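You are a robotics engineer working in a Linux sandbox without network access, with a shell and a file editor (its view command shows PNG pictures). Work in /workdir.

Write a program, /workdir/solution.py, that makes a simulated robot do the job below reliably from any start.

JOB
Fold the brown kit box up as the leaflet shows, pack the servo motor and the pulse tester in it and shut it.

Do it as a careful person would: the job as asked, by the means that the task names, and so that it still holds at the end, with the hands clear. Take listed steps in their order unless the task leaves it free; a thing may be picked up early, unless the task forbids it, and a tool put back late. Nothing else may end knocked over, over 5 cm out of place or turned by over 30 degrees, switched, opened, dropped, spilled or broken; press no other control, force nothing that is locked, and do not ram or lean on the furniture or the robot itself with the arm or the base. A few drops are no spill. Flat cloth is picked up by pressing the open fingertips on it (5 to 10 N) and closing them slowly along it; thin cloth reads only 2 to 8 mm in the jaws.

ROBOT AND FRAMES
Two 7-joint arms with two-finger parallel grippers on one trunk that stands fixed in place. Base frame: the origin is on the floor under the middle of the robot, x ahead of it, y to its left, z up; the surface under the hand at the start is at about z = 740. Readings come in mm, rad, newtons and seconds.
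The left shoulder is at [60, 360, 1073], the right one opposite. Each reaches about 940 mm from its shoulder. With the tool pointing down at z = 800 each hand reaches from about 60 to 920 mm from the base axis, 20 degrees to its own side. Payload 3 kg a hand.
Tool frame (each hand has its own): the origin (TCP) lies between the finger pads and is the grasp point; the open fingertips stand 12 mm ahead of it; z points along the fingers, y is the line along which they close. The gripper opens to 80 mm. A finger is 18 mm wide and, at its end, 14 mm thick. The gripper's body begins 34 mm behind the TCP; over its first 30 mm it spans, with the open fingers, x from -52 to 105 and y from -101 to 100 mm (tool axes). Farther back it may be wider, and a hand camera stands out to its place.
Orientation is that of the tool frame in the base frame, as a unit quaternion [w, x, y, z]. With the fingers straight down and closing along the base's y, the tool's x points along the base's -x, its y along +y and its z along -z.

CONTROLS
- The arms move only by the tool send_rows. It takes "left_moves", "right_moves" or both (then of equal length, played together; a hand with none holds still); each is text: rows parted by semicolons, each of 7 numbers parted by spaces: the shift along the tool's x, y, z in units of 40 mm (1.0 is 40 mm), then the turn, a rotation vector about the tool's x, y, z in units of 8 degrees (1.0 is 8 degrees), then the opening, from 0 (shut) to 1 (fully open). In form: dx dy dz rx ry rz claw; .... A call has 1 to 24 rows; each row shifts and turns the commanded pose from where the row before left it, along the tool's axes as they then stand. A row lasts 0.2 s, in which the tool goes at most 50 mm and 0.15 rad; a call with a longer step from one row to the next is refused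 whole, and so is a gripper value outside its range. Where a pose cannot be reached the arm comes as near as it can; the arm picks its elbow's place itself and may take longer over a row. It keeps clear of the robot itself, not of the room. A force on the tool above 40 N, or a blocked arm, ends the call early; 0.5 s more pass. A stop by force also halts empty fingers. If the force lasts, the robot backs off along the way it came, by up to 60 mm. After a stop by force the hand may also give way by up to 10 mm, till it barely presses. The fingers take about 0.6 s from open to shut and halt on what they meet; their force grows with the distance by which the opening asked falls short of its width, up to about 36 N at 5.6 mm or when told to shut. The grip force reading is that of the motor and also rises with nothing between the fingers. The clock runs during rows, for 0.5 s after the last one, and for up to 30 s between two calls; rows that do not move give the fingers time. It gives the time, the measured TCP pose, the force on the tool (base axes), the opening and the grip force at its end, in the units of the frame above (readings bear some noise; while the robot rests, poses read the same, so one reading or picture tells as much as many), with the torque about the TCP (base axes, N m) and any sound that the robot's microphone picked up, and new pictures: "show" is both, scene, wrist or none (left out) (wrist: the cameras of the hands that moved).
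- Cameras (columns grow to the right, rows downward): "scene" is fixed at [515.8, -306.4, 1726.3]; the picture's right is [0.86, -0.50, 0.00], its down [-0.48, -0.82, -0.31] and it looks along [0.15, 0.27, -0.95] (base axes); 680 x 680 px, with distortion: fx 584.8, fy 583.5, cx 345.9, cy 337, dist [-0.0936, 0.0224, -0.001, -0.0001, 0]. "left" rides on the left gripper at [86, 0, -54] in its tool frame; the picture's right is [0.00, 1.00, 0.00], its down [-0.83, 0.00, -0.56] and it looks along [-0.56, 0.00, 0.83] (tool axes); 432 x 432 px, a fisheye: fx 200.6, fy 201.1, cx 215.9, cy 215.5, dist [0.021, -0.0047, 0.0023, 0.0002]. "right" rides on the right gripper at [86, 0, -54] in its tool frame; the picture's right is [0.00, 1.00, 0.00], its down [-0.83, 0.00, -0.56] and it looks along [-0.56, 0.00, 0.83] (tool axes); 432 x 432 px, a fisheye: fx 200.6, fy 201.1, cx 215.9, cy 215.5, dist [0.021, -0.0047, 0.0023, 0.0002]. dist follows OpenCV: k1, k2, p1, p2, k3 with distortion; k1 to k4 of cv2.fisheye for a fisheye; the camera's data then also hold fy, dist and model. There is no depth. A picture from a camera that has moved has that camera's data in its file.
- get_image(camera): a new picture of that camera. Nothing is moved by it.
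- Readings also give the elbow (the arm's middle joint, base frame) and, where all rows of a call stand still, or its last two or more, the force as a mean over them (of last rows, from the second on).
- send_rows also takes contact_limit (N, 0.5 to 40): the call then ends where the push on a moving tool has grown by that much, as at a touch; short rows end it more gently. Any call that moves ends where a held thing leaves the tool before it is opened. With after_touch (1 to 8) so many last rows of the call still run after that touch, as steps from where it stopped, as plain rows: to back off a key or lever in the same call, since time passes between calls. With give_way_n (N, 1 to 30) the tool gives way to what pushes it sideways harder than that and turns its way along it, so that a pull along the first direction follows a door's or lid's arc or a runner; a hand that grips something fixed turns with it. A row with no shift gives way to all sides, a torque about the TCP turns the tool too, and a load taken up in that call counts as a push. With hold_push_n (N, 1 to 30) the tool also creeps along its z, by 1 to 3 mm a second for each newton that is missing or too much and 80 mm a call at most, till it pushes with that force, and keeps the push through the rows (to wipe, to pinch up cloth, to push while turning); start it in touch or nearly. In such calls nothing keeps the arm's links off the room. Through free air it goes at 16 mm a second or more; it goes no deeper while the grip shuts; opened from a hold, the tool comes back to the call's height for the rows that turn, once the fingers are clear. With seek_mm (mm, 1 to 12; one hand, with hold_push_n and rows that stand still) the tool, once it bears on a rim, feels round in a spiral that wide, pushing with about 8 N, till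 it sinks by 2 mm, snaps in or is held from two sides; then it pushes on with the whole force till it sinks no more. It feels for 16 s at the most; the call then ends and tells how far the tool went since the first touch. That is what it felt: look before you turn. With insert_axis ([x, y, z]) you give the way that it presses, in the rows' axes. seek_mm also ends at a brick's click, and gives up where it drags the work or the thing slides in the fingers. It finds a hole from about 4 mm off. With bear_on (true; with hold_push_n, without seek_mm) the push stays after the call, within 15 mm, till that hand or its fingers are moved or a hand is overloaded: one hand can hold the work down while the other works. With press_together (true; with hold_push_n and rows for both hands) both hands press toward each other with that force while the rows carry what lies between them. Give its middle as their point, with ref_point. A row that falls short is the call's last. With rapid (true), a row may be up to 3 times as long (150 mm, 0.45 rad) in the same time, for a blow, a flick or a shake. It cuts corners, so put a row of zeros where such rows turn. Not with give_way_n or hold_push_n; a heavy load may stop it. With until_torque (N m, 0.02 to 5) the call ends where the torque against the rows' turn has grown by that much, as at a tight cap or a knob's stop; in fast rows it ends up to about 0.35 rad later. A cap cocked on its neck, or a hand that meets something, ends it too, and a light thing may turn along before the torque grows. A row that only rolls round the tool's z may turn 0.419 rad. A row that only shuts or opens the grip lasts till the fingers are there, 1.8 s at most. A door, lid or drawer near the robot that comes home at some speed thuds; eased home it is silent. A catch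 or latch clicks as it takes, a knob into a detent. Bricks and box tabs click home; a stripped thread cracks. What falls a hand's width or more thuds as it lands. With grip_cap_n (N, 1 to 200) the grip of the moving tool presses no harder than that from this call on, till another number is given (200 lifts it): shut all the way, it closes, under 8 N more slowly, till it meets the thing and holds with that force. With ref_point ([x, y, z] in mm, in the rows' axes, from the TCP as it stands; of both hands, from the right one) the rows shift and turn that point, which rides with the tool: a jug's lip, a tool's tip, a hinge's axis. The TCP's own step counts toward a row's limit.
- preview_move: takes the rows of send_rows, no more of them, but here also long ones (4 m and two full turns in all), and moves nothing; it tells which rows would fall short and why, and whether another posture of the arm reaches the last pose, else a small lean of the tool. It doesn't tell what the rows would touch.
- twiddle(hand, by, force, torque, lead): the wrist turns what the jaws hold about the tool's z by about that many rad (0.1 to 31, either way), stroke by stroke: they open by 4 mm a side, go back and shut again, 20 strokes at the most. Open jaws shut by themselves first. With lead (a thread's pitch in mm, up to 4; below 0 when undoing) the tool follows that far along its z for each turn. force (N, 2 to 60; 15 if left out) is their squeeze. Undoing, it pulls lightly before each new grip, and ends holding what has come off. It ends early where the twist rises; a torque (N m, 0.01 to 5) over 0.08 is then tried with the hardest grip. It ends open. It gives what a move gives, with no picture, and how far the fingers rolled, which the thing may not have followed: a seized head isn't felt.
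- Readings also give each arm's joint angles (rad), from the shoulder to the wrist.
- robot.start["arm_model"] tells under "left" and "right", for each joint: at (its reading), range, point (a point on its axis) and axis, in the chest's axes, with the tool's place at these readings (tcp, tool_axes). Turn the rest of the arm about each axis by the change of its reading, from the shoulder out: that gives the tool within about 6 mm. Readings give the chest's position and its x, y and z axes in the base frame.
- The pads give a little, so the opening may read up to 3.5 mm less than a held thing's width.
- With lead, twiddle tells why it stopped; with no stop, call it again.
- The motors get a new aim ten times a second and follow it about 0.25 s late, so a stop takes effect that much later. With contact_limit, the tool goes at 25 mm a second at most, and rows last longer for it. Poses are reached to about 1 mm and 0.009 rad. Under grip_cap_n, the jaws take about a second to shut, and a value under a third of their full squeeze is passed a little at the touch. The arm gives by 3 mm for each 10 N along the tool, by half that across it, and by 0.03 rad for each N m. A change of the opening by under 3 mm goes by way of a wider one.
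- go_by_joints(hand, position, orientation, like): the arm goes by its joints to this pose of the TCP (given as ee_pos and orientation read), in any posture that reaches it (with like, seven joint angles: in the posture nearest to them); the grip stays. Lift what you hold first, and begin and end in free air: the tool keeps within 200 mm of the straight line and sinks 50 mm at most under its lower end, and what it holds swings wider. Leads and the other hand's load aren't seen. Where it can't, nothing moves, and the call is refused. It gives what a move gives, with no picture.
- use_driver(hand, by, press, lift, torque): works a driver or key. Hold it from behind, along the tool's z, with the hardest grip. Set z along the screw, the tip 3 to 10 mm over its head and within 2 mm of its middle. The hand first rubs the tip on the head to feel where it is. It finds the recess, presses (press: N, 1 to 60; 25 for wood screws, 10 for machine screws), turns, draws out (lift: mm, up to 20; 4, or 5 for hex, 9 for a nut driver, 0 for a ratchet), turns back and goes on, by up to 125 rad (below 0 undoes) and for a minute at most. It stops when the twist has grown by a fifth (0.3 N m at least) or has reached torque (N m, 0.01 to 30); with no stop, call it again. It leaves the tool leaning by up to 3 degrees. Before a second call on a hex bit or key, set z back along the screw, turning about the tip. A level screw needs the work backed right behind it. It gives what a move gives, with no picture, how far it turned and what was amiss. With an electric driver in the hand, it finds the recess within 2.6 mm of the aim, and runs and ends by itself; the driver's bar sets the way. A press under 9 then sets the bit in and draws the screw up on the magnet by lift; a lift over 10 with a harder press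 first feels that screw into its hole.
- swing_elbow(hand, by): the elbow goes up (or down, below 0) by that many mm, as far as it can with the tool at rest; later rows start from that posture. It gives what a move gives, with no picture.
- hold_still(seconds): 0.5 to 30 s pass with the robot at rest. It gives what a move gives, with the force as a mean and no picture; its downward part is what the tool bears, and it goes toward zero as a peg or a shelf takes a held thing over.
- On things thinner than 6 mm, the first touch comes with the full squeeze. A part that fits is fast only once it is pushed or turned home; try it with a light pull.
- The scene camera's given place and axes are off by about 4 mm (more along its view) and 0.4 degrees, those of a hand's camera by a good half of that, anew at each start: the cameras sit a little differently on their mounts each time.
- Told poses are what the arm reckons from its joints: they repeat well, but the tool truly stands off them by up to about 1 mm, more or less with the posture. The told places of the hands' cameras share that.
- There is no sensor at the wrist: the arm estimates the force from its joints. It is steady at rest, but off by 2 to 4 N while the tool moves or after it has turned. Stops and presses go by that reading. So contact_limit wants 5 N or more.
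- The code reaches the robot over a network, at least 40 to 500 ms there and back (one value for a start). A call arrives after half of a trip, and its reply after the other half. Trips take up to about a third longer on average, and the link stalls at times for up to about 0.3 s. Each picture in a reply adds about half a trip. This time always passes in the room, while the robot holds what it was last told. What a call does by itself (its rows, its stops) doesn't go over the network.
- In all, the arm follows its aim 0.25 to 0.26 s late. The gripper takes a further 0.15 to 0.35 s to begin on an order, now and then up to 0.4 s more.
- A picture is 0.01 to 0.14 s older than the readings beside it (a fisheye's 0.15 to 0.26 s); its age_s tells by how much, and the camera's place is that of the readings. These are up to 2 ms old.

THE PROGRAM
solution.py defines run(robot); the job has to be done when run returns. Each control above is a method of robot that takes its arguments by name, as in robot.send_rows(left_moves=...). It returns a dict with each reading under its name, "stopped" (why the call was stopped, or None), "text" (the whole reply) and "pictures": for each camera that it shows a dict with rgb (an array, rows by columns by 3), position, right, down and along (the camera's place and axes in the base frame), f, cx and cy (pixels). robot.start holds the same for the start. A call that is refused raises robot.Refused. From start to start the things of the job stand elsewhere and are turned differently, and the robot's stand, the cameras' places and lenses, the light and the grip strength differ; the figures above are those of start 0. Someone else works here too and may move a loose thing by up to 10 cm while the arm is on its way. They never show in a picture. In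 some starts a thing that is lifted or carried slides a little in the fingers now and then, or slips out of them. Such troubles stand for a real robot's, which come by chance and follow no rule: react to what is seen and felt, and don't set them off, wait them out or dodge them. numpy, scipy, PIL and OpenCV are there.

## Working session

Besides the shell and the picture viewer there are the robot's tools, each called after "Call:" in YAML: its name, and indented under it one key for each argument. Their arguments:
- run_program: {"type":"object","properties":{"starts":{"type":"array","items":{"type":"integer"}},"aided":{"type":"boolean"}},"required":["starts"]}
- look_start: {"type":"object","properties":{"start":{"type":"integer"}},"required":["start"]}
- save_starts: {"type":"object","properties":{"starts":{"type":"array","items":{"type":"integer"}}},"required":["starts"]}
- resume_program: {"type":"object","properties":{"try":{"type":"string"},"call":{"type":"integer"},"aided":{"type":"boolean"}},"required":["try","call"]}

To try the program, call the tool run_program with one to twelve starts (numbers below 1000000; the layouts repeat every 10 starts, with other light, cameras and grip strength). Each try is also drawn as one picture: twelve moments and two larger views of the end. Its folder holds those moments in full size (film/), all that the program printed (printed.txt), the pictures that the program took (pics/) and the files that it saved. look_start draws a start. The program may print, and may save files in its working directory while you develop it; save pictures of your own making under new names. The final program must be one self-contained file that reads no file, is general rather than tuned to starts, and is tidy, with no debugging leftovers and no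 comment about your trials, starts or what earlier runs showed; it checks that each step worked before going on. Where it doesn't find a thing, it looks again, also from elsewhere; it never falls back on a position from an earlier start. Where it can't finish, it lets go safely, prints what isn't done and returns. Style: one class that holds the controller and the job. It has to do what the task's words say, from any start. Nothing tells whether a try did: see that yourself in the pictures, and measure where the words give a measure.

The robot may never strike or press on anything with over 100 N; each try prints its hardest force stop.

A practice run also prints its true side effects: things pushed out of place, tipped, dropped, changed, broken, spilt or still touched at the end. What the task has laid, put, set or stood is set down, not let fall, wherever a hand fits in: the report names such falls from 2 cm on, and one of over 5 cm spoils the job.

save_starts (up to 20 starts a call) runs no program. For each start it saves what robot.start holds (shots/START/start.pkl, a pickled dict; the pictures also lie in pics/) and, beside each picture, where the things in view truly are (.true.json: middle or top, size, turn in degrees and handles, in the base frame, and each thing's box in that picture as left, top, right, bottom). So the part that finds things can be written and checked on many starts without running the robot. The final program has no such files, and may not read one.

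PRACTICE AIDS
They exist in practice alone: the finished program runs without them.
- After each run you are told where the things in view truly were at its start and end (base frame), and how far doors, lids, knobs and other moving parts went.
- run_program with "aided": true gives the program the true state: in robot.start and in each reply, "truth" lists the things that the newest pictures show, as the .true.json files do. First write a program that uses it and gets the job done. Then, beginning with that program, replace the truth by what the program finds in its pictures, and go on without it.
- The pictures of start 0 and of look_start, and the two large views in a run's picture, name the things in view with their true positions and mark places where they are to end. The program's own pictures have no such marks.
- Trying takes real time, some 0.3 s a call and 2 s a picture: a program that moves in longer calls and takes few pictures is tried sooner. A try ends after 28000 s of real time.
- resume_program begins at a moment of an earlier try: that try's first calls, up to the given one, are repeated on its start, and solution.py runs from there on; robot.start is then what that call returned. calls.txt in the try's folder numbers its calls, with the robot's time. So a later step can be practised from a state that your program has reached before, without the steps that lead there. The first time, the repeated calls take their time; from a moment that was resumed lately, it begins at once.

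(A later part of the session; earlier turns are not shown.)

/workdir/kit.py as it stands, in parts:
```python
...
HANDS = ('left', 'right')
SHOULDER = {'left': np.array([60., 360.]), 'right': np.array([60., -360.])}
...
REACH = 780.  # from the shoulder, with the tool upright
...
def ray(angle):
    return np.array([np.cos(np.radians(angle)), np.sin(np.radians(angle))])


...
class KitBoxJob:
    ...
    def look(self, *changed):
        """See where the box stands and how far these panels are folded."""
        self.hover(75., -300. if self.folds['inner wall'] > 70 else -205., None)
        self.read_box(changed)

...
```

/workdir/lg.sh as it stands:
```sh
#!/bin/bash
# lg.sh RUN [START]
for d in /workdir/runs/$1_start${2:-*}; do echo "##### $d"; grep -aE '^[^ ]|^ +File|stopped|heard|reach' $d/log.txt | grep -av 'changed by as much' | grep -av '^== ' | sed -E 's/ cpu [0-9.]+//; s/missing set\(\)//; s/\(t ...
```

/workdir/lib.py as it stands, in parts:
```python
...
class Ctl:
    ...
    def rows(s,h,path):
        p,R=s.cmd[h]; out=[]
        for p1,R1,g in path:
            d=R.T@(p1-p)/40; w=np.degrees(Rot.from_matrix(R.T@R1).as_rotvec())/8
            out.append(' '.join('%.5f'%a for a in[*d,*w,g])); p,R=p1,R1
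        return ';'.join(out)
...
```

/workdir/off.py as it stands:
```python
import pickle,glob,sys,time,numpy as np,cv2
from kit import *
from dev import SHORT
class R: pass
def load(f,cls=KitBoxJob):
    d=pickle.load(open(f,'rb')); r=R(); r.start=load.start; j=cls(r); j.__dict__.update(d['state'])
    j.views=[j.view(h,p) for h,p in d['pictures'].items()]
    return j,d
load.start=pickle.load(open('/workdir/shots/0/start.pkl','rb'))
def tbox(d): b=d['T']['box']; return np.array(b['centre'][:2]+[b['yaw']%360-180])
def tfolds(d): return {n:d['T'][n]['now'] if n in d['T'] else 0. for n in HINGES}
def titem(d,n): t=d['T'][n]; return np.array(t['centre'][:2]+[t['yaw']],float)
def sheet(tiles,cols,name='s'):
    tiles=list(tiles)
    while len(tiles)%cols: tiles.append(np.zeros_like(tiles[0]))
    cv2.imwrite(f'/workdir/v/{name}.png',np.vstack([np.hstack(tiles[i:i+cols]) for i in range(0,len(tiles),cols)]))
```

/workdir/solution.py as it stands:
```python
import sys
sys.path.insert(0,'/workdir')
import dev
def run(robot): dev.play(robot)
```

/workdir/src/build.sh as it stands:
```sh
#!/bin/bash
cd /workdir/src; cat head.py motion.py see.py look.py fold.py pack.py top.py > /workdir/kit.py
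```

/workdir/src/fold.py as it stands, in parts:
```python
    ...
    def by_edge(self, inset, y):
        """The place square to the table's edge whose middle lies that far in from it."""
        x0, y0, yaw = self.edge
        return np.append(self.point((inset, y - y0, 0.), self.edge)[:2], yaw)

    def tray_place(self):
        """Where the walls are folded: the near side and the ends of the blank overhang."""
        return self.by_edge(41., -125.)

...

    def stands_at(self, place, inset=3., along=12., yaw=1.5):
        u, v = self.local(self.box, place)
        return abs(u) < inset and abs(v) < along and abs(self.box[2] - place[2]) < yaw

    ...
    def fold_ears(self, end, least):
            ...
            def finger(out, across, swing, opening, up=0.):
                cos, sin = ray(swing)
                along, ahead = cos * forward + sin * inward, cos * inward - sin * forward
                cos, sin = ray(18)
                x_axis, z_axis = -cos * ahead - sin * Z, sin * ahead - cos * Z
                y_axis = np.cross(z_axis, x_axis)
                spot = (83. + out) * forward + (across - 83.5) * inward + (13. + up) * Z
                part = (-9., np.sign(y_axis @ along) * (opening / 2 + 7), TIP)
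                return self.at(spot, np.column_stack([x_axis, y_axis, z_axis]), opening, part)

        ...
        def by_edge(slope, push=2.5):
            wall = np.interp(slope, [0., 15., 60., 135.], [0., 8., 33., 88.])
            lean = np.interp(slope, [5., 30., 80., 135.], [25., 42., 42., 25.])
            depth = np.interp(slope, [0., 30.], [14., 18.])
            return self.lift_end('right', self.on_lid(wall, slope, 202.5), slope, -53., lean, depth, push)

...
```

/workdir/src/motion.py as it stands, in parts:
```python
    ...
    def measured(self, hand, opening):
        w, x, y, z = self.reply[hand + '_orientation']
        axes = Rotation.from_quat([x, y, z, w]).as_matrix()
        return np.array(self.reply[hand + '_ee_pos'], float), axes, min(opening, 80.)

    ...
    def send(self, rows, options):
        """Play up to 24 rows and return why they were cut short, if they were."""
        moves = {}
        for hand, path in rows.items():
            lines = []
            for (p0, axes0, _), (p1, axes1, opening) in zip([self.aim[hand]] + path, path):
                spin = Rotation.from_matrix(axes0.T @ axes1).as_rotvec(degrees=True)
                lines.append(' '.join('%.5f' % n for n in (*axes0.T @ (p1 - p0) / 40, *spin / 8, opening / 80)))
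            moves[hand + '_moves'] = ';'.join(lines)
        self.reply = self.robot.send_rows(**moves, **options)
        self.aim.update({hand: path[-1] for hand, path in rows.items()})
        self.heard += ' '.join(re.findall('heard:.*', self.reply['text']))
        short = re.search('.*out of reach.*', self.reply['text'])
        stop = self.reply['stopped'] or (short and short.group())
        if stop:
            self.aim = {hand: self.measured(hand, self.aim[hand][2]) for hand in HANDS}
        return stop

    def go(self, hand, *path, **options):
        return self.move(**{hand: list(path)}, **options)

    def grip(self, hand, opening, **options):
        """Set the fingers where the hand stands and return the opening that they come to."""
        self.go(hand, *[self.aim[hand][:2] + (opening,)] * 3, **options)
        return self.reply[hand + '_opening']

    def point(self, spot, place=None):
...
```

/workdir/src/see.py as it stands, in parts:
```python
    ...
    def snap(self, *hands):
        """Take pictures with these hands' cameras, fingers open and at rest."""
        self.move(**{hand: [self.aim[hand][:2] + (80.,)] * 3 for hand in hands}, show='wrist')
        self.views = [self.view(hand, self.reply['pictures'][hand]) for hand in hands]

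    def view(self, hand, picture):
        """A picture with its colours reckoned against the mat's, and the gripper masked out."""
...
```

```bash
cd /workdir; ./lg.sh 034 0; for s in 2 5 9; do ./lg.sh 034 $s | grep -avE '^(LOOK|BOX|===)'; done
```

```text
##### /workdir/runs/034_start0
EDGE [539.3   0.   -0. ] BOX [ 679.6 -113.    -2.6] [ 680. -113.   -3.]
=== step 1 at call 5: fold the far side
ITEM servo motor True [680.7 141.1 103. ] truth [675. 140. 103.] tilt 0
ITEM pulse tester True [883.7 116.6  20. ] truth [ 881.  118. -160.] tilt 0
LOOK share 0.47 err [-0.4 -0.5  0.5] 
BOX [ 679.6 -113.5   -2.5] 
LOOK share 0.72 err [ 0.8  0.2 -0.2] 
BOX [ 580.8 -125.8   -0.2] 
LOOK share 0.81 err [ 0.6 -0.2 -0.1] 
BOX [ 578.6 -126.2   -1.1] fs=81 ffe=-11 fbe=-11
=== step 2 at call 34: fold the near side
LOOK share 0.83 err [ 0.6 -0.4 -0.6] missing {'near back ear'}
BOX [ 579.6 -126.4   -0.6] fs=80 ns=81 ffe=-11 nfe=-12 fbe=-11 nbe=-12
=== step 3 at call 48: fold the far back ear and the near back ear
LOOK share 0.87 err [ 0.4 -0.5 -0.5] 
BOX [ 579.4 -126.5   -0.5] fs=79 ns=80 ffe=-11 nfe=-12 fbe=86 nbe=86
=== step 4 at call 68: fold the far front ear and the near front ear
  [74 t=189] fold_ears>approach l[701.4 -28.7 780.5] F[1.  2.  0.8] o50 left hand out of reach, approached as far as the arm can: row 4 (row 4: the arm is stretched; short by 9.0 mm and 0.0 rad)
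While trying to fold the far front ear and the near front ear: left hand out of reach, approached as far as the arm can: row 4 (row 4: the arm is stretched; short by 9.0 mm and 0.0 rad)
LOOK share 0.88 err [ 0.  -0.5 -0.5] 
BOX [ 579.  -126.5   -0.5] fs=79 ns=80 ffe=-11 nfe=-12 fbe=86 nbe=86
  [85 t=214] fold_ears>approach l[699.1 -29.  779.7] F[1.2 1.1 0.2] o50 left hand out of reach, approached as far as the arm can: row 4 (row 4: the arm is stretched; short by 9.0 mm and 0.0 rad)
While trying to fold the far front ear and the near front ear: left hand out of reach, approached as far as the arm can: row 4 (row 4: the arm is stretched; short by 9.0 mm and 0.0 rad)
LOOK share 0.88 err [ 0.1 -0.3 -0.6] 
BOX [ 579.1 -126.3   -0.6] fs=79 ns=80 ffe=-11 nfe=-12 fbe=86 nbe=86
LOOK share 0.95 err [ 0.5 -0.4 -0.2] 
BOX [ 579.5 -125.4   -0.2] fs=81 ns=79 ffe=84 nfe=88 fbe=86 nbe=86
=== step 5 at call 110: fold the front wall
LOOK share 0.95 err [ 0.5 -0.4 -0.1] 
BOX [ 580.5 -125.4   -0.1] fs=81 ns=81 ffe=84 nfe=88 fbe=86 nbe=86 fw=49 wt=28
=== step 6 at call 122: fold the front wall and the wall top and the inner wall
  [130 t=332] lock_front l[617.  -49.1 779.2] F[ 1.6 -2.3 -1.8] o28 stopped in row 24 (left hand): the force on the tool passed its limit at 40 N 
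While trying to fold the front wall and the wall top and the inner wall: stopped in row 24 (left hand): the force on the tool passed its limit at 40 N 
LOOK share 0.87 err [ 0.  -0.5  0.1] 
BOX [ 582.  -134.5   -0.9] fs=81 ns=81 ffe=84 nfe=87 fbe=85 nbe=86 fw=51 wt=28 iw=51
  [140 t=358] lock_front l[625.  -61.5 785.5] F[ 0.6 -1.   0.4] o32 stopped in row 16 (left hand): the force on the tool passed its limit at 40 N 
While trying to fold the front wall and the wall top and the inner wall: stopped in row 16 (left hand): the force on the tool passed its limit at 40 N 
  [141 t=360] let_go>rise l[623.9 -62.1 834.6] F[-0.9 -5.  -0.7] o31 r[ 580.4 -192.5  813.5] F[-1.1  0.8  1.8] o80 stopped in row 5 (left hand): the held thing left the tool
LOOK share 0.94 err [ 0.1 -0.1 -0.2] 
BOX [ 583.1 -146.1   -2.2] fs=81 ns=81 ffe=84 nfe=88 fbe=85 nbe=86 fw=51 wt=28 iw=55
  [151 t=385] lock_front l[627.9 -73.4 782.8] F[ 0.1 -3.8  2.3] o46 stopped in row 16 (left hand): the force on the tool passed its limit at 40 N 
While trying to fold the front wall and the wall top and the inner wall: stopped in row 16 (left hand): the force on the tool passed its limit at 40 N 
  [152 t=387] let_go>rise l[627.1 -73.7 860.4] F[-1.9 -3.8  0.3] o31 r[ 580.4 -205.   849.3] F[-2.2 -0.5  1.3] o80 stopped in row 6 (left hand): the held thing left the tool
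LOOK share 0.94 err [ 0.1 -0.2  0.2] 
BOX [ 585.1 -156.2   -1.8] fs=81 ns=81 ffe=84 nfe=87 fbe=85 nbe=85 fw=51 wt=28 iw=56
  [162 t=412] lock_front l[631.1 -83.  783.7] F[ 2.7 -1.   3.9] o31 stopped in row 16 (left hand): the force on the tool passed its limit at 40 N 
While trying to fold the front wall and the wall top and the inner wall: stopped in row 16 (left hand): the force on the tool passed its limit at 40 N 
LOOK share 0.93 err [ 0.  -0.5 -0.2] 
BOX [ 587.  -168.5   -2.2] fs=81 ns=81 ffe=84 nfe=88 fbe=85 nbe=85 fw=51 wt=28 iw=58
Stopped: could not fold the front wall and the wall top and the inner wall. Still to do: fold the box, pack the servo motor, pack the pulse tester, shut the box.
##### /workdir/runs/034_start2
EDGE [540.3   0.    0. ] BOX [ 663.6 -179.7   -5.5] [ 663. -180.   -5.]
ITEM servo motor False None truth [893. -98.  45.] tilt 0
ITEM pulse tester True [855.4   9.5 150. ] truth [853.  10. 151.] tilt 0
ITEM servo motor True [ 900.7 -101.4   32. ] truth [893. -98.  45.] tilt 0
  [78 t=166] fold_ears>approach l[703.1 -29.8 807.6] F[ 2.8 -0.2  0.2] o50 left hand out of reach, approached as far as the arm can: row 1 (row 1: the arm is stretched; short by 9.0 mm and 0.0 rad)
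While trying to fold the far front ear and the near front ear: left hand out of reach, approached as far as the arm can: row 1 (row 1: the arm is stretched; short by 9.0 mm and 0.0 rad)
  [89 t=187] fold_ears>approach l[701.7 -28.5 797.9] F[ 2.7 -0.3  0.1] o50 left hand out of reach, approached as far as the arm can: row 2 (row 2: the arm is stretched; short by 9.0 mm and 0.0 rad)
While trying to fold the far front ear and the near front ear: left hand out of reach, approached as far as the arm can: row 2 (row 2: the arm is stretched; short by 9.0 mm and 0.0 rad)
  [100 t=209] fold_ears>approach l[702.8 -27.6 798.3] F[ 3.7 -0.8  0. ] o50 left hand out of reach, approached as far as the arm can: row 2 (row 2: the arm is stretched; short by 10.0 mm and 0.0 rad)
While trying to fold the far front ear and the near front ear: left hand out of reach, approached as far as the arm can: row 2 (row 2: the arm is stretched; short by 10.0 mm and 0.0 rad)
  [112 t=232] fold_ears>approach l[703.2 -27.8 797.2] F[ 2.2 -0.3  0.2] o50 left hand out of reach, approached as far as the arm can: row 2 (row 2: the arm is stretched; short by 9.0 mm and 0.0 rad)
While trying to fold the far front ear and the near front ear: left hand out of reach, approached as far as the arm can: row 2 (row 2: the arm is stretched; short by 9.0 mm and 0.0 rad)
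Stopped: could not fold the far front ear and the near front ear. Still to do: fold the box, pack the servo motor, pack the pulse tester, shut the box.
##### /workdir/runs/034_start5
EDGE [588.7   0.    0.1] BOX [ 708.8 -164.9    5.7] [ 709. -165.    6.]
ITEM servo motor True [805.3 132.8  89. ] truth [801. 134.  85.] tilt 0
ITEM pulse tester True [711.5 130.2  36. ] truth [ 710.  130. -145.] tilt 0
ITEM pulse tester True [707.6 129.5  35. ] truth [ 710.  130. -145.] tilt 0
ITEM pulse tester True [711.  182.9  36. ] truth [ 710.  183. -145.] tilt 0
  [37 t=94] fold_far>approach l[630.2 -54.1 902.7] F[ 0.3  0.3 -1.3] o80 r[ 675.8 -270.6  901.8] F[-2.1 -0.4 -4.3] o80 left hand out of reach, approached as far as the arm can: row 2 (row 2: the arm would meet 
While trying to fold the far side: left hand out of reach, approached as far as the arm can: row 2 (row 2: the arm would meet the other arm; short by 6.0 mm and 0.0 rad)
  [93 t=232] fold_ears>approach l[720.3 -34.4 901.8] F[ 2.1  0.1 -2.1] o50 left hand out of reach, approached as far as the arm can: row 10 (row 10: the arm is stretched; short by 11.0 mm and 0.122 rad)
While trying to fold the far front ear and the near front ear: left hand out of reach, approached as far as the arm can: row 10 (row 10: the arm is stretched; short by 11.0 mm and 0.122 rad)
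  [103 t=252] fold_ears>approach l[721.3 -35.  902. ] F[ 0.7  2.4 -2.9] o50 left hand out of reach, approached as far as the arm can: row 10 (row 10: the arm is stretched; short by 11.0 mm and 0.122 rad)
While trying to fold the far front ear and the near front ear: left hand out of reach, approached as far as the arm can: row 10 (row 10: the arm is stretched; short by 11.0 mm and 0.122 rad)
  [112 t=271] fold_ears>approach l[721.1 -34.  901.1] F[ 1.2  1.1 -2.8] o50 left hand out of reach, approached as far as the arm can: row 10 (row 10: the arm is stretched; short by 10.0 mm and 0.122 rad)
While trying to fold the far front ear and the near front ear: left hand out of reach, approached as far as the arm can: row 10 (row 10: the arm is stretched; short by 10.0 mm and 0.122 rad)
  [122 t=291] fold_ears>approach l[720.7 -33.3 901.8] F[ 2.2  0.8 -2.6] o50 left hand out of reach, approached as far as the arm can: row 10 (row 10: the arm is stretched; short by 9.0 mm and 0.122 rad)
While trying to fold the far front ear and the near front ear: left hand out of reach, approached as far as the arm can: row 10 (row 10: the arm is stretched; short by 9.0 mm and 0.122 rad)
Stopped: could not fold the far front ear and the near front ear. Still to do: fold the box, pack the servo motor, pack the pulse tester, shut the box.
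##### /workdir/runs/034_start9
EDGE [538.8   0.    0.2] BOX [ 713.5 -222.3   13.2] [ 713. -223.   13.]
ITEM servo motor True [676.2  29.3  10. ] truth [ 676.   27. -173.] tilt 0
ITEM pulse tester True [800.7  63.8 172. ] truth [802.  64. 172.] tilt 0
ITEM servo motor True [676.6  31.2  11. ] truth [ 676.   27. -173.] tilt 0 OVERRIDE
ITEM servo motor True [674.3 135.4  10. ] truth [ 676.  132. -173.] tilt 0
  [90 t=214] fold_ears>approach l[700.1 -28.3 771.8] F[0.  1.3 1.3] o50 left hand out of reach, approached as far as the arm can: row 5 (row 5: the arm is stretched; short by 9.0 mm and 0.0 rad)
While trying to fold the far front ear and the near front ear: left hand out of reach, approached as far as the arm can: row 5 (row 5: the arm is stretched; short by 9.0 mm and 0.0 rad)
  [135 t=319] lock_front l[616.  -50.7 786.4] F[-2.2  2.1 -2.2] o32 stopped in row 24 (left hand): the force on the tool passed its limit at 40 N 
While trying to fold the front wall and the wall top and the inner wall: stopped in row 24 (left hand): the force on the tool passed its limit at 40 N 
  [146 t=344] lock_front l[619.6 -56.8 789.7] F[2.1 0.6 1.3] o33 stopped in row 16 (left hand): the force on the tool passed its limit at 52 N 
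While trying to fold the front wall and the wall top and the inner wall: stopped in row 16 (left hand): the force on the tool passed its limit at 52 N 
  [147 t=346] let_go>rise l[618.  -58.2 825.1] F[-3.8  1.6 -0.5] o45 r[ 575.8 -188.2  799.7] F[-1.3  1.   2.2] o80 stopped in row 4 (left hand): the held thing left the tool
  [157 t=369] lock_front l[622.9 -70.8 787.1] F[-0.8  0.2 -0.2] o33 stopped in row 16 (left hand): the force on the tool passed its limit at 41 N 
While trying to fold the front wall and the wall top and the inner wall: stopped in row 16 (left hand): the force on the tool passed its limit at 41 N 
  [158 t=371] let_go>rise l[621.4 -70.2 861.9] F[-3.2  0.1 -2.4] o31 r[ 577.5 -202.1  848.4] F[-2.7  1.2  2.1] o80 stopped in row 6 (left hand): the held thing left the tool
  [168 t=394] lock_front l[627.7 -89.  782.4] F[0.9 3.2 0. ] o32 stopped in row 16 (left hand): the force on the tool passed its limit at 40 N 
While trying to fold the front wall and the wall top and the inner wall: stopped in row 16 (left hand): the force on the tool passed its limit at 40 N 
Stopped: could not fold the front wall and the wall top and the inner wall. Still to do: fold the box, pack the servo motor, pack the pulse tester, shut the box.
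```

```bash
cd /workdir; grep -al "click" runs/0[12]*/log.txt; for r in 019 020 021 022; do echo "#### $r"; sed -n '5,40p' runs/${r}_start0/solution.py | cut -c1-260; done; grep -a -n "lock_front" runs/034_start0/log.txt | head -8 | cut -c1-170; sed -n 1,60p kin.py
```

```text
runs/023_start0/log.txt
#### 019
    quiet()
    c=Job(robot); c.restore(18); c.E=36
    c.frame()
    w=c.front_pose(0,push=-10)
    c.go('left',*c.park('left',60),*c.arrive('left',w,10),c.up(w,30)); c.go('left',w,step=10,show='both'); c.st('ready'); c.ang()
    for a,b in((0,20),(20,45),(45,70),(70,100),(100,130),(130,170)):
        c.sweep('left',c.front_pose,a,b,show='both' if b in(100,170) else 'none')
    c.sweep('left',c.front_pose,170,100)
    c.sweep('left',c.front_pose,100,50,show='both')
#### 020
    quiet()
    c=Job(robot); c.restore(19); c.E=36
    c.frame()
    w=c.roll_pose(100,dv=60)
    p,R=c.cmd['left']
    c.go('left',(p+(0,25,10),R),(p+(0,40,70),R),c.up(w,40),c.up(w,-6)); c.st('ready'); c.ang()
    c.go('left',c.roll_pose(100),step=15); c.st('100'); c.ang()
    for a,b in((100,160),(160,200),(200,230),(230,255),(255,270)):
        c.sweep('left',c.roll_pose,a,b,show='both' if b in(200,) else 'none')
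    w=c.roll_pose(270,g=0); c.go('left',w,w,w,w,show='both'); c.st('squeezed'); c.ang(); print(c.last['left_gripper_force'])
    w=c.roll_pose(270,g=.4); c.go('left',w,w,w,c.up(w,70),show='both'); c.st('off'); c.ang()
#### 021
    quiet()
    c=Job(robot); c.restore(20); c.E=36
    c.cmd['left']=c.meas('left'); c.B=Frame(580,-113,0)
    c.sweep('left',c.roll_pose,250,270)
    w=c.roll_pose(270,g=0); c.go('left',w,w,w,w,show='both'); c.st('squeezed'); c.ang(); print(c.last['left_gripper_force'],c.last.keys())
    w=c.roll_pose(270,g=.4); c.go('left',w,w,w,c.up(w,70),show='both'); c.st('off'); c.ang()
    c.go('right',*c.park('right'),show='both'); c.pic('left'); c.ang()
#### 022
    quiet()
    c=Job(robot); c.restore(21); c.E=36
    c.cmd['left']=c.meas('left'); c.B=Frame(580,-113,0)
    P=lambda z,g: c.B.pose((40,83,z),yawR(0),(0,0,12.2),g/80)
    c.go('left',P(19,10.5),P(19,10.5),P(9,10.5),step=5); c.st('9'); c.ang()
    for z in(6,4,2,0):
        c.go('left',P(z,10.5),step=5); c.st(z); c.ang()
        if c.last['left_wrist_force'][2]>20: break
    c.go('left',P(z,0),P(z,0),P(z,0),show='wrist'); c.st('squeezed'); c.ang()
    c.go('left',P(z,30),P(z,30),P(z,30),P(12,30),step=5); c.st('open'); c.ang()
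    c.go('left',P(90,30),show='both'); c.st('off'); c.ang()
154:  [125 t=317] lock_front>press r[ 580.1 -183.8  754.9] F[-1.8 -5.8 33.8] o79 
157:  [128 t=324] lock_front>approach l[616.6  53.2 863. ] F[ 0.4 -3.6 -0.1] o44 
158:  [129 t=326] lock_front>approach l[617.4  52.5 817.5] F[ 0.9 -3.9  1.3] o44 
159:  [130 t=332] lock_front l[617.  -49.1 779.2] F[ 1.6 -2.3 -1.8] o28 stopped in row 24 (left hand): the force on the tool passed its limit at 40 N (the readings are fr
168:  [136 t=346] lock_front>press r[ 580.5 -192.4  755. ] F[ 0.5 -3.2 11. ] o80 
170:  [138 t=352] lock_front>approach l[624.1   0.8 844.1] F[ 1.2 -3.7 -0.4] o37 
171:  [139 t=354] lock_front>approach l[624.1   1.  798.4] F[ 1.3 -3.9  1.9] o38 
172:  [140 t=358] lock_front l[625.  -61.5 785.5] F[ 0.6 -1.   0.4] o32 stopped in row 16 (left hand): the force on the tool passed its limit at 40 N (the readings are fr
import numpy as np, pickle
from lib import *
ST=pickle.load(open('/workdir/shots/0/start.pkl','rb'))
class Arm:
    def __init__(s,h):
        m=ST['arm_model'][h]; s.q0=np.array(m['at']); s.lim=np.array(m['range']); s.P=np.array(m['point'])+[0,0,1073]
        s.A=np.array([unit(a) for a in m['axis']]); s.tcp=np.array(m['tcp'])+[0,0,1073]; s.Rt=np.array(m['tool_axes']).T
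    def fk(s,q):
        R=np.eye(3); t=np.zeros(3); P=[];A=[]
        for i in range(7):
            P.append(R@s.P[i]+t); A.append(R@s.A[i])
            Ri=Rot.from_rotvec(A[-1]*(q[i]-s.q0[i])).as_matrix()
            R=Ri@R; t=Ri@(t-P[-1])+P[-1]
        return R@s.tcp+t,R@s.Rt,np.array(P),np.array(A)
    def ik(s,p,R,q=None,n=150):
        q=s.q0.copy() if q is None else q.copy()
        for _ in range(n):
            p1,R1,P,A=s.fk(q)
            e=np.r_[(p-p1)/300,Rot.from_matrix(R@R1.T).as_rotvec()]
            if np.linalg.norm(e)<1e-4: break
            J=np.vstack([np.cross(A,p1-P).T/300,A.T])
            d=J.T@np.linalg.solve(J@J.T+1e-3*np.eye(6),e); d*=min(1,0.2/np.abs(d).max())
            q=np.clip(q+d,s.lim[:,0],s.lim[:,1])
        return q,np.linalg.norm(e[:3])*300,np.degrees(np.linalg.norm(e[3:]))
if __name__=='__main__':
    np.set_printoptions(precision=2)
    r=Arm('right'); l=Arm('left')
    for xe in(545,596):
        B=Frame(xe+35,-110,0)
        for phi in(10,15,20,25):
            p,R=B.pose((129,-55,5),rot(Y,phi)@yawR(90),(0,-40,12))
            print(xe,phi,'far side',*r.ik(p,R))
        for v in(55,-147,-180):
            print(xe,'left',v,*l.ik(*B.pose((-25,v,0),yawR(-90))))
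        print(xe,'left lean',*l.ik(*B.pose((-25,-160,0),rot(X,-15)@yawR(-90))))
```

```bash
cd /workdir; sed -n '5,40p' runs/023_start0/solution.py | cut -c1-220; for r in 020 021 022 023; do echo "#### $r"; grep -av TEXT runs/${r}_start0/log.txt | sed -E 's/ q[-0-9. ]+//' | cut -c1-150 | head -24; done; grep -a click runs/023_start0/log.txt | cut -c1-100; sed -n 150,160p runs/034_start0/log.txt | cut -c1-110
```

```text
    quiet()
    c=Job(robot); c.restore(22); c.E=36
    c.B=Frame(580,-113,0)
    P=lambda z,g: c.B.pose((40,83,z),yawR(0),(0,0,12.2),g/80)
    for z in(-3,-6,-9):
        c.go('left',P(z,0),step=5); c.st(z); c.ang()
        if c.last['left_wrist_force'][2]>29: break
    for cap in(15,8,4):
        c.go('left',P(z,0),P(z,0),grip_cap_n=cap); c.st(f'cap{cap}'); c.ang()
    c.pic('left')
    c.go('left',P(z,30),P(z,30),P(z,30),grip_cap_n=200); c.st('open'); c.ang()
    c.go('left',P(12,30),step=5); c.st('open'); c.ang()
    c.go('left',P(90,30),show='both'); c.st('off'); c.ang()
#### 020
[1 t=151.2] ready | l p[619.   62.2 820.5] e1.7 0.2d F[ 1.2 -0.6  0.3] o44
     [580.0, -113.0, 741.0] -180.0 0 fw=50.3 iw=5.0 Fbe=80.1 Ffe=80.2 Fs=78.3 Nbe=80.1 Nfe=83.3 Ns=85.2 wt=34.4
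[2 t=153.1] 100 | l p[619.5   2.4 826.6] e1.4 0.1d F[0.9 2.5 0.1] o44
     [580.0, -113.0, 741.0] -180.0 0 fw=75.7 iw=5.4 Fbe=80.1 Ffe=85.4 Fs=76.4 Nbe=80.1 Nfe=87.6 Ns=85.1 wt=40.2
[3 t=156.0] swept 160 | l p[619.4 -36.5 808.1] e2.1 0.3d F[1.3 2.8 3.1] o36
     [580.0, -113.0, 741.0] -180.0 0 fw=90.9 iw=10.9 Fbe=80.1 Ffe=105.0 Fs=80.5 Nbe=80.1 Nfe=96.0 Ns=85.1 wt=59.3
[4 t=158.5] swept 200 | l p[619.8 -39.9 788.5] e4.2 0.4d F[ 2.1 -0.1  6.5] o41
     [580.0, -113.0, 741.0] -180.0 0 fw=90.5 iw=45.5 Fbe=80.1 Ffe=92.2 Fs=87.1 Nbe=80.1 Nfe=96.4 Ns=85.9 wt=61.7
[5 t=160.7] swept 230 | l p[619.3 -37.1 777.2] e2.8 0.4d F[ 0.  -1.   4.9] o32
     [580.0, -113.0, 741.0] -180.0 0 fw=90.5 iw=64.0 Fbe=80.1 Ffe=93.1 Fs=87.6 Nbe=80.1 Nfe=93.1 Ns=87.6 wt=72.7
STOP stopped in row 3 (left hand): the held thing left the tool; the commanded pose is now the measured one
[6 t=162.3] stop | l p[619.7 -32.  774.3] e0.0 0.0d F[2.4 1.4 0.4] o21
     [580.0, -111.0, 742.0] -180.0 0 fw=88.3 iw=87.3 Fbe=80.0 Ffe=89.4 Fs=87.8 Nbe=80.1 Nfe=89.4 Ns=87.8 wt=71.5
#### 021
STOP stopped in row 3 (left hand): the held thing left the tool; the commanded pose is now the measured one
[1 t=165.6] swept 270 | l p[620.4 -30.2 771.2] e0.0 0.0d F[2.4 0.2 0.3] o9
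     [581.0, -114.0, 741.0] -180.0 0 fw=90.0 iw=111.2 Fbe=79.8 Ffe=89.6 Fs=88.3 Nbe=79.8 Nfe=89.6 Ns=88.3 wt=68.8
[2 t=167.3] squeezed | l p[620.2 -30.2 771.3] e0.5 0.3d F[ 1.1 -0.3 -0.1] o9
     [580.0, -114.0, 742.0] -180.0 0 fw=89.8 iw=106.6 Fbe=79.7 Ffe=89.6 Fs=88.5 Nbe=79.8 Nfe=89.6 Ns=88.5 wt=73.6
36.2 dict_keys(['stopped', 'text', 'time_s', 'left_ee_pos', 'left_orientation', 'left_wrist_force', 'left_mean force', 'left_torque', 'left_opening', 
[3 t=170.2] off | l p[620.  -29.9 842.1] e0.4 0.3d F[ 0.2 -0.8 -2.2] o32
     [581.0, -107.0, 741.0] -179.0 0 fw=52.0 iw=59.9 Fbe=79.6 Ffe=80.3 Fs=78.3 Nbe=79.7 Nfe=81.8 Ns=80.1 wt=41.0
     [581.0, -107.0, 741.0] -179.0 0 fw=52.0 iw=59.9 Fbe=79.6 Ffe=80.2 Fs=78.3 Nbe=79.7 Nfe=81.8 Ns=80.0 wt=41.0
#### 022
[1 t=168.0] 9 | l p[620.6 -30.  761. ] e0.6 0.2d F[ 0.3  1.4 -0.5] o11
     [582.0, -113.0, 742.0] 180.0 0 fw=89.9 iw=109.9 Fbe=79.7 Ffe=89.9 Fs=88.0 Nbe=79.7 Nfe=89.9 Ns=88.0 wt=67.6
[2 t=169.1] 6 | l p[620.8 -29.9 759.4] e1.4 0.2d F[0.1 1.5 2.9] o11
     [581.0, -113.0, 741.0] 180.0 0 fw=89.9 iw=110.3 Fbe=79.7 Ffe=89.9 Fs=88.2 Nbe=79.7 Nfe=89.9 Ns=88.2 wt=67.4
[3 t=170.2] 4 | l p[620.8 -30.  759.3] e3.2 0.3d F[-2.2  2.6  5.9] o11
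     [581.0, -113.0, 741.0] 180.0 0 fw=89.9 iw=110.3 Fbe=79.7 Ffe=89.9 Fs=88.2 Nbe=79.7 Nfe=89.9 Ns=88.2 wt=67.4
[4 t=171.4] 2 | l p[620.9 -30.  759.2] e5.1 0.4d F[-0.8  1.7  8.9] o11
     [582.0, -113.0, 741.0] 180.0 0 fw=89.9 iw=109.8 Fbe=79.7 Ffe=89.8 Fs=88.2 Nbe=79.7 Nfe=89.8 Ns=88.2 wt=67.9
[5 t=172.5] 0 | l p[621. -30. 759.] e6.9 0.5d F[-2.8  3.3 13. ] o11
     [582.0, -113.0, 741.0] 180.0 0 fw=89.8 iw=108.0 Fbe=79.7 Ffe=89.7 Fs=88.3 Nbe=79.7 Nfe=89.7 Ns=88.3 wt=69.7
[6 t=174.3] squeezed | l p[621.2 -29.8 759.1] e7.0 0.5d F[-3.   3.9 14.3] o9
     [582.0, -113.0, 742.0] 180.0 0 fw=90.1 iw=110.1 Fbe=79.6 Ffe=89.7 Fs=88.3 Nbe=79.6 Nfe=89.7 Ns=88.3 wt=70.0
[7 t=177.4] open | l p[620.1 -29.6 764.1] e0.4 0.3d F[-0.3 -0.3 -0.3] o30
     [582.0, -104.0, 741.0] -179.0 0 fw=88.1 iw=94.9 Fbe=79.5 Ffe=89.4 Fs=87.3 Nbe=79.6 Nfe=89.4 Ns=87.3 wt=59.2
[8 t=178.8] off | l p[619.9 -29.6 841.6] e0.7 0.3d F[-0.2  0.5 -1.8] o30
     [583.0, -102.0, 741.0] -180.0 0 fw=52.0 iw=64.3 Fbe=79.5 Ffe=80.6 Fs=78.5 Nbe=79.5 Nfe=82.1 Ns=80.3 wt=39.6
#### 023
[1 t=175.6] -3 | l p[621.  -29.9 759.1] e10.0 0.5d F[-3.8  6.7 20.3] o9
     [582.0, -113.0, 742.0] 180.0 0 fw=90.2 iw=110.1 Fbe=79.6 Ffe=89.8 Fs=88.3 Nbe=79.6 Nfe=89.8 Ns=88.3 wt=70.0
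[2 t=176.8] -6 | l p[621.1 -30.1 759.1] e12.9 0.5d F[-6.   9.4 26.3] o9
     [582.0, -114.0, 742.0] 180.0 0 fw=90.3 iw=110.1 Fbe=79.6 Ffe=89.8 Fs=88.3 Nbe=79.6 Nfe=89.8 Ns=88.3 wt=70.0
[3 t=177.9] -9 | l p[621.2 -30.2 759.1] e15.9 0.5d F[-8.6 11.2 32.5] o9
     [582.0, -114.0, 742.0] 180.0 0 fw=90.4 iw=110.0 Fbe=79.6 Ffe=89.8 Fs=88.3 Nbe=79.6 Nfe=89.8 Ns=88.3 wt=70.1
[4 t=179.3] cap15 | l p[621.7 -30.4 758.2] e15.1 0.5d F[-7.9 10.8 31.1] o9
     [582.0, -114.0, 742.0] 180.0 0 fw=90.2 iw=103.8 Fbe=79.6 Ffe=89.7 Fs=88.7 Nbe=79.6 Nfe=89.7 Ns=88.7 wt=76.5
[5 t=180.6] cap8 | l p[621.9 -30.6 757.7] e14.6 0.6d F[-4.5  8.  28.9] o10
     [582.0, -114.0, 742.0] 180.0 0 fw=89.8 iw=99.0 Fbe=79.6 Ffe=89.6 Fs=88.8 Nbe=79.6 Nfe=89.6 Ns=88.8 wt=81.2
[6 t=182.4] cap4 | l p[622.1 -31.  757.6] e14.6 0.7d F[-5.   6.4 28.1] o10
     [582.0, -114.0, 742.0] 180.0 0 fw=90.0 iw=96.7 Fbe=79.6 Ffe=89.8 Fs=88.9 Nbe=79.6 Nfe=89.8 Ns=88.9 wt=83.0
[8 t=186.2] open | l p[622.3 -31.5 757.9] e15.0 0.8d F[1.1 0.7 1.1] o30
     [582.0, -115.0, 741.0] 180.0 0 fw=89.4 iw=96.2 Fbe=79.6 Ffe=89.6 Fs=88.9 Nbe=79.6 Nfe=89.6 Ns=88.9 wt=82.9
[9 t=188.2] open | l p[619.9 -30.1 764.1] e0.2 0.3d F[ 1.  -0.1 -1.4] o30
     [582.0, -115.0, 741.0] 180.0 0 fw=89.4 iw=96.1 Fbe=79.6 Ffe=89.6 Fs=88.9 Nbe=79.6 Nfe=89.6 Ns=88.9 wt=83.0
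[10 t=189.6] off | l p[620.  -30.2 842.1] e0.2 0.3d F[ 1.7 -0.4 -0.1] o30
     [582.0, -115.0, 741.0] 180.0 0 fw=89.4 iw=96.1 Fbe=79.6 Ffe=89.6 Fs=88.9 Nbe=79.6 Nfe=89.6 Ns=88.9 wt=83.0
   TEXT heard: click, click
BOX [ 580.5 -125.4   -0.1] fs=81 ns=81 ffe=84 nfe=88 fbe=86 nbe=86 fw=49 wt=28 cpu 0.2
=== step 6 at call 122: fold the front wall and the wall top and the inner wall
  [123 t=314] press>approach r[ 579.7 -183.1  795.8] F[ 0.4 -1.3  0.1] o80 
  [124 t=316] press>approach r[ 580.1 -183.9  755.2] F[-0.5 -2.  10.6] o79 
  [125 t=317] lock_front>press r[ 580.1 -183.8  754.9] F[-1.8 -5.8 33.8] o79 
  [126 t=318] press>bear r[ 580.1 -183.8  755. ] F[-4.6 -6.  27.9] o79 
  [127 t=320] press>bear r[ 580.1 -183.7  755.1] F[-3.7 -5.1 22.9] o79 
  [128 t=324] lock_front>approach l[616.6  53.2 863. ] F[ 0.4 -3.6 -0.1] o44 
  [129 t=326] lock_front>approach l[617.4  52.5 817.5] F[ 0.9 -3.9  1.3] o44 
  [130 t=332] lock_front l[617.  -49.1 779.2] F[ 1.6 -2.3 -1.8] o28 stopped in row 24 (left hand): the force o
While trying to fold the front wall and the wall top and the inner wall: stopped in row 24 (left hand): the fo
```

```bash
cd /workdir/src
python3 - <<'EOF'
p='motion.py'; s=open(p).read()
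s=s.replace('''        if stop:
            self.aim = {hand: self.measured(hand, self.aim[hand][2]) for hand in HANDS}
        return stop
''','''        if stop:
            self.aim.update({hand: self.measured(hand, self.aim[hand][2])
                             for hand in (HANDS if self.reply['stopped'] else rows)})
        return stop

    def take_bearings(self, hand):
        """A stop leaves the commanded pose a little uncertain; a hand at rest in free air shows it."""
        (aimed, aimed_axes, opening), (position, axes, _) = self.aim[hand], self.measured(hand, 0.)
        spin = Rotation.from_matrix(aimed_axes.T @ axes).as_rotvec()
        share = 1. if np.linalg.norm(position - aimed) > 2 or np.linalg.norm(spin) > 0.02 else 0.2
        self.aim[hand] = aimed + share * (position - aimed), aimed_axes @ Rotation.from_rotvec(share * spin).as_matrix(), opening
''')
open(p,'w').write(s)
p='see.py'; s=open(p).read()
s=s.replace('''        self.views = [self.view(hand, self.reply['pictures'][hand]) for hand in hands]
''','''        for hand in hands:
            self.take_bearings(hand)
        self.views = [self.view(hand, self.reply['pictures'][hand]) for hand in hands]
''')
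open(p,'w').write(s)
p='fold.py'; s=open(p).read()
s=s.replace('''                cos, sin = ray(18)
                x_axis''','''                cos, sin = ray(np.interp(swing, [8., 50.], [4., 18.]))
                x_axis''')
a=s.index('    def tray_place'); b=s.index('    def stands_at')
s=s[:a]+'''    def within_reach(self, inset, u, v):
        """The place by the edge, as far to the right as lets the left hand work at a spot of the box."""
        across = self.edge[0] + inset + u - SHOULDER['left'][0]
        return self.by_edge(inset, SHOULDER['left'][1] - np.sqrt((REACH - 10) ** 2 - across ** 2) - v)

    def tray_place(self):
        """Where the walls are folded: the near side and the ends of the blank overhang."""
        return self.within_reach(41., 128., 66.)

    def lid_place(self):
        """Where the lid is folded."""
        return self.within_reach(33., 17., -160.)

'''+s[b:]
open(p,'w').write(s)
EOF
./build.sh; cd ..; cat > reach.py <<'EOF'
from off import *
np.set_printoptions(precision=0,suppress=True)
class Dry(KitBoxJob):
    def send(s,rows,options):
        for h,path in rows.items():
            for p,R_,g in path:
                d=p-210.4*R_[:,2]-np.append(SHOULDER[h],1073); hh=d@R_[:,2]; D=np.hypot(np.sqrt(d@d-hh*hh)-88,hh); s.D[h]=max(s.D[h],D)
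            s.aim[h]=path[-1]
        s.heard+='click click'
    def bear(s,*a): pass
    def snap(s,*a): pass
    def read_box(s,*a): pass
    def lower_elbows(s): pass
    def grip(s,h,o,**k): super().grip(h,o); return 9.
for e in(539,589):
    r=R(); r.start=load.start; j=Dry(r); j.edge=np.array([e,0,0.]); t,l=j.tray_place(),j.lid_place(); print(e,t,l)
    for name,place,a in[('fold_side',t,('far',)),('fold_side',t,('near',)),('fold_ears',t,('back',82)),('fold_ears',t,('front',72)),('raise_front',t,()),('lock_front',t,()),('drag_tray',t,(l,)),('raise_back',l,()),('lay_lid_down',l,()),('fold_wing',l,('far',)),('fold_wing',l,('near',)),('fold_flap',l,()),('shut_lid',l,()),('push_onto_table',l,(l+(75,0,0),))]:
        j.D={h:0 for h in HANDS}; j.box=place.copy(); j.look(); j.D={h:0 for h in HANDS}; getattr(j,name)(*a); j.look(); print('  ',name,a[:1] if a and isinstance(a[0],str) else '',{h:round(v) for h,v in j.D.items()})
EOF
python3 reach.py
```

```text
539 [ 580. -122.    0.] [572. -40.   0.]
   fold_side ('far',) {'left': 582, 'right': 628}
   fold_side ('near',) {'left': 582, 'right': 445}
   fold_ears ('back',) {'left': 582, 'right': 588}
   fold_ears ('front',) {'left': 677, 'right': 474}
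   raise_front  {'left': 582, 'right': 474}
   lock_front  {'left': 609, 'right': 474}
   drag_tray  {'left': 581, 'right': 448}
   raise_back  {'left': 528, 'right': 471}
   lay_lid_down  {'left': 528, 'right': 464}
   fold_wing ('far',) {'left': 659, 'right': 584}
   fold_wing ('near',) {'left': 686, 'right': 448}
   fold_flap  {'left': 686, 'right': 448}
   shut_lid  {'left': 528, 'right': 480}
   push_onto_table  {'left': 593, 'right': 522}
589 [630. -31.   0.] [622.  12.   0.]
   fold_side ('far',) {'left': 574, 'right': 702}
   fold_side ('near',) {'left': 574, 'right': 507}
   fold_ears ('back',) {'left': 574, 'right': 660}
   fold_ears ('front',) {'left': 681, 'right': 553}
   raise_front  {'left': 574, 'right': 553}
   lock_front  {'left': 604, 'right': 553}
   drag_tray  {'left': 573, 'right': 510}
   raise_back  {'left': 547, 'right': 530}
   lay_lid_down  {'left': 547, 'right': 523}
   fold_wing ('far',) {'left': 656, 'right': 636}
   fold_wing ('near',) {'left': 686, 'right': 510}
   fold_flap  {'left': 686, 'right': 510}
   shut_lid  {'left': 547, 'right': 546}
   push_onto_table  {'left': 615, 'right': 582}
```

```bash
cd /workdir/src
python3 - <<'EOF'
p='fold.py'; s=open(p).read()
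a=s.index('    def within_reach'); b=s.index('    def stands_at')
s=s[:a]+'''    def lid_place(self):
        """Where the lid is folded: no farther to the right than lets the left hand reach the lid's root."""
        across = self.edge[0] + 50. - SHOULDER['left'][0]
        return self.by_edge(33., SHOULDER['left'][1] + 160. - np.sqrt((REACH - 10) ** 2 - across ** 2))

    def tray_place(self):
        """Where the walls are folded, midway between the arms; the near side overhangs."""
        return self.by_edge(41., self.lid_place()[1] - 85.)

'''+s[b:]
open(p,'w').write(s)
EOF
./build.sh; cd ..; python3 reach.py | grep -E "^5|ears|side"
```

```text
539 [ 580. -125.    0.] [572. -40.   0.]
   fold_side ('far',) {'left': 583, 'right': 627}
   fold_side ('near',) {'left': 583, 'right': 445}
   fold_ears ('back',) {'left': 583, 'right': 588}
   fold_ears ('front',) {'left': 678, 'right': 474}
589 [630. -73.   0.] [622.  12.   0.]
   fold_side ('far',) {'left': 595, 'right': 689}
   fold_side ('near',) {'left': 595, 'right': 499}
   fold_ears ('back',) {'left': 595, 'right': 648}
   fold_ears ('front',) {'left': 698, 'right': 537}
```

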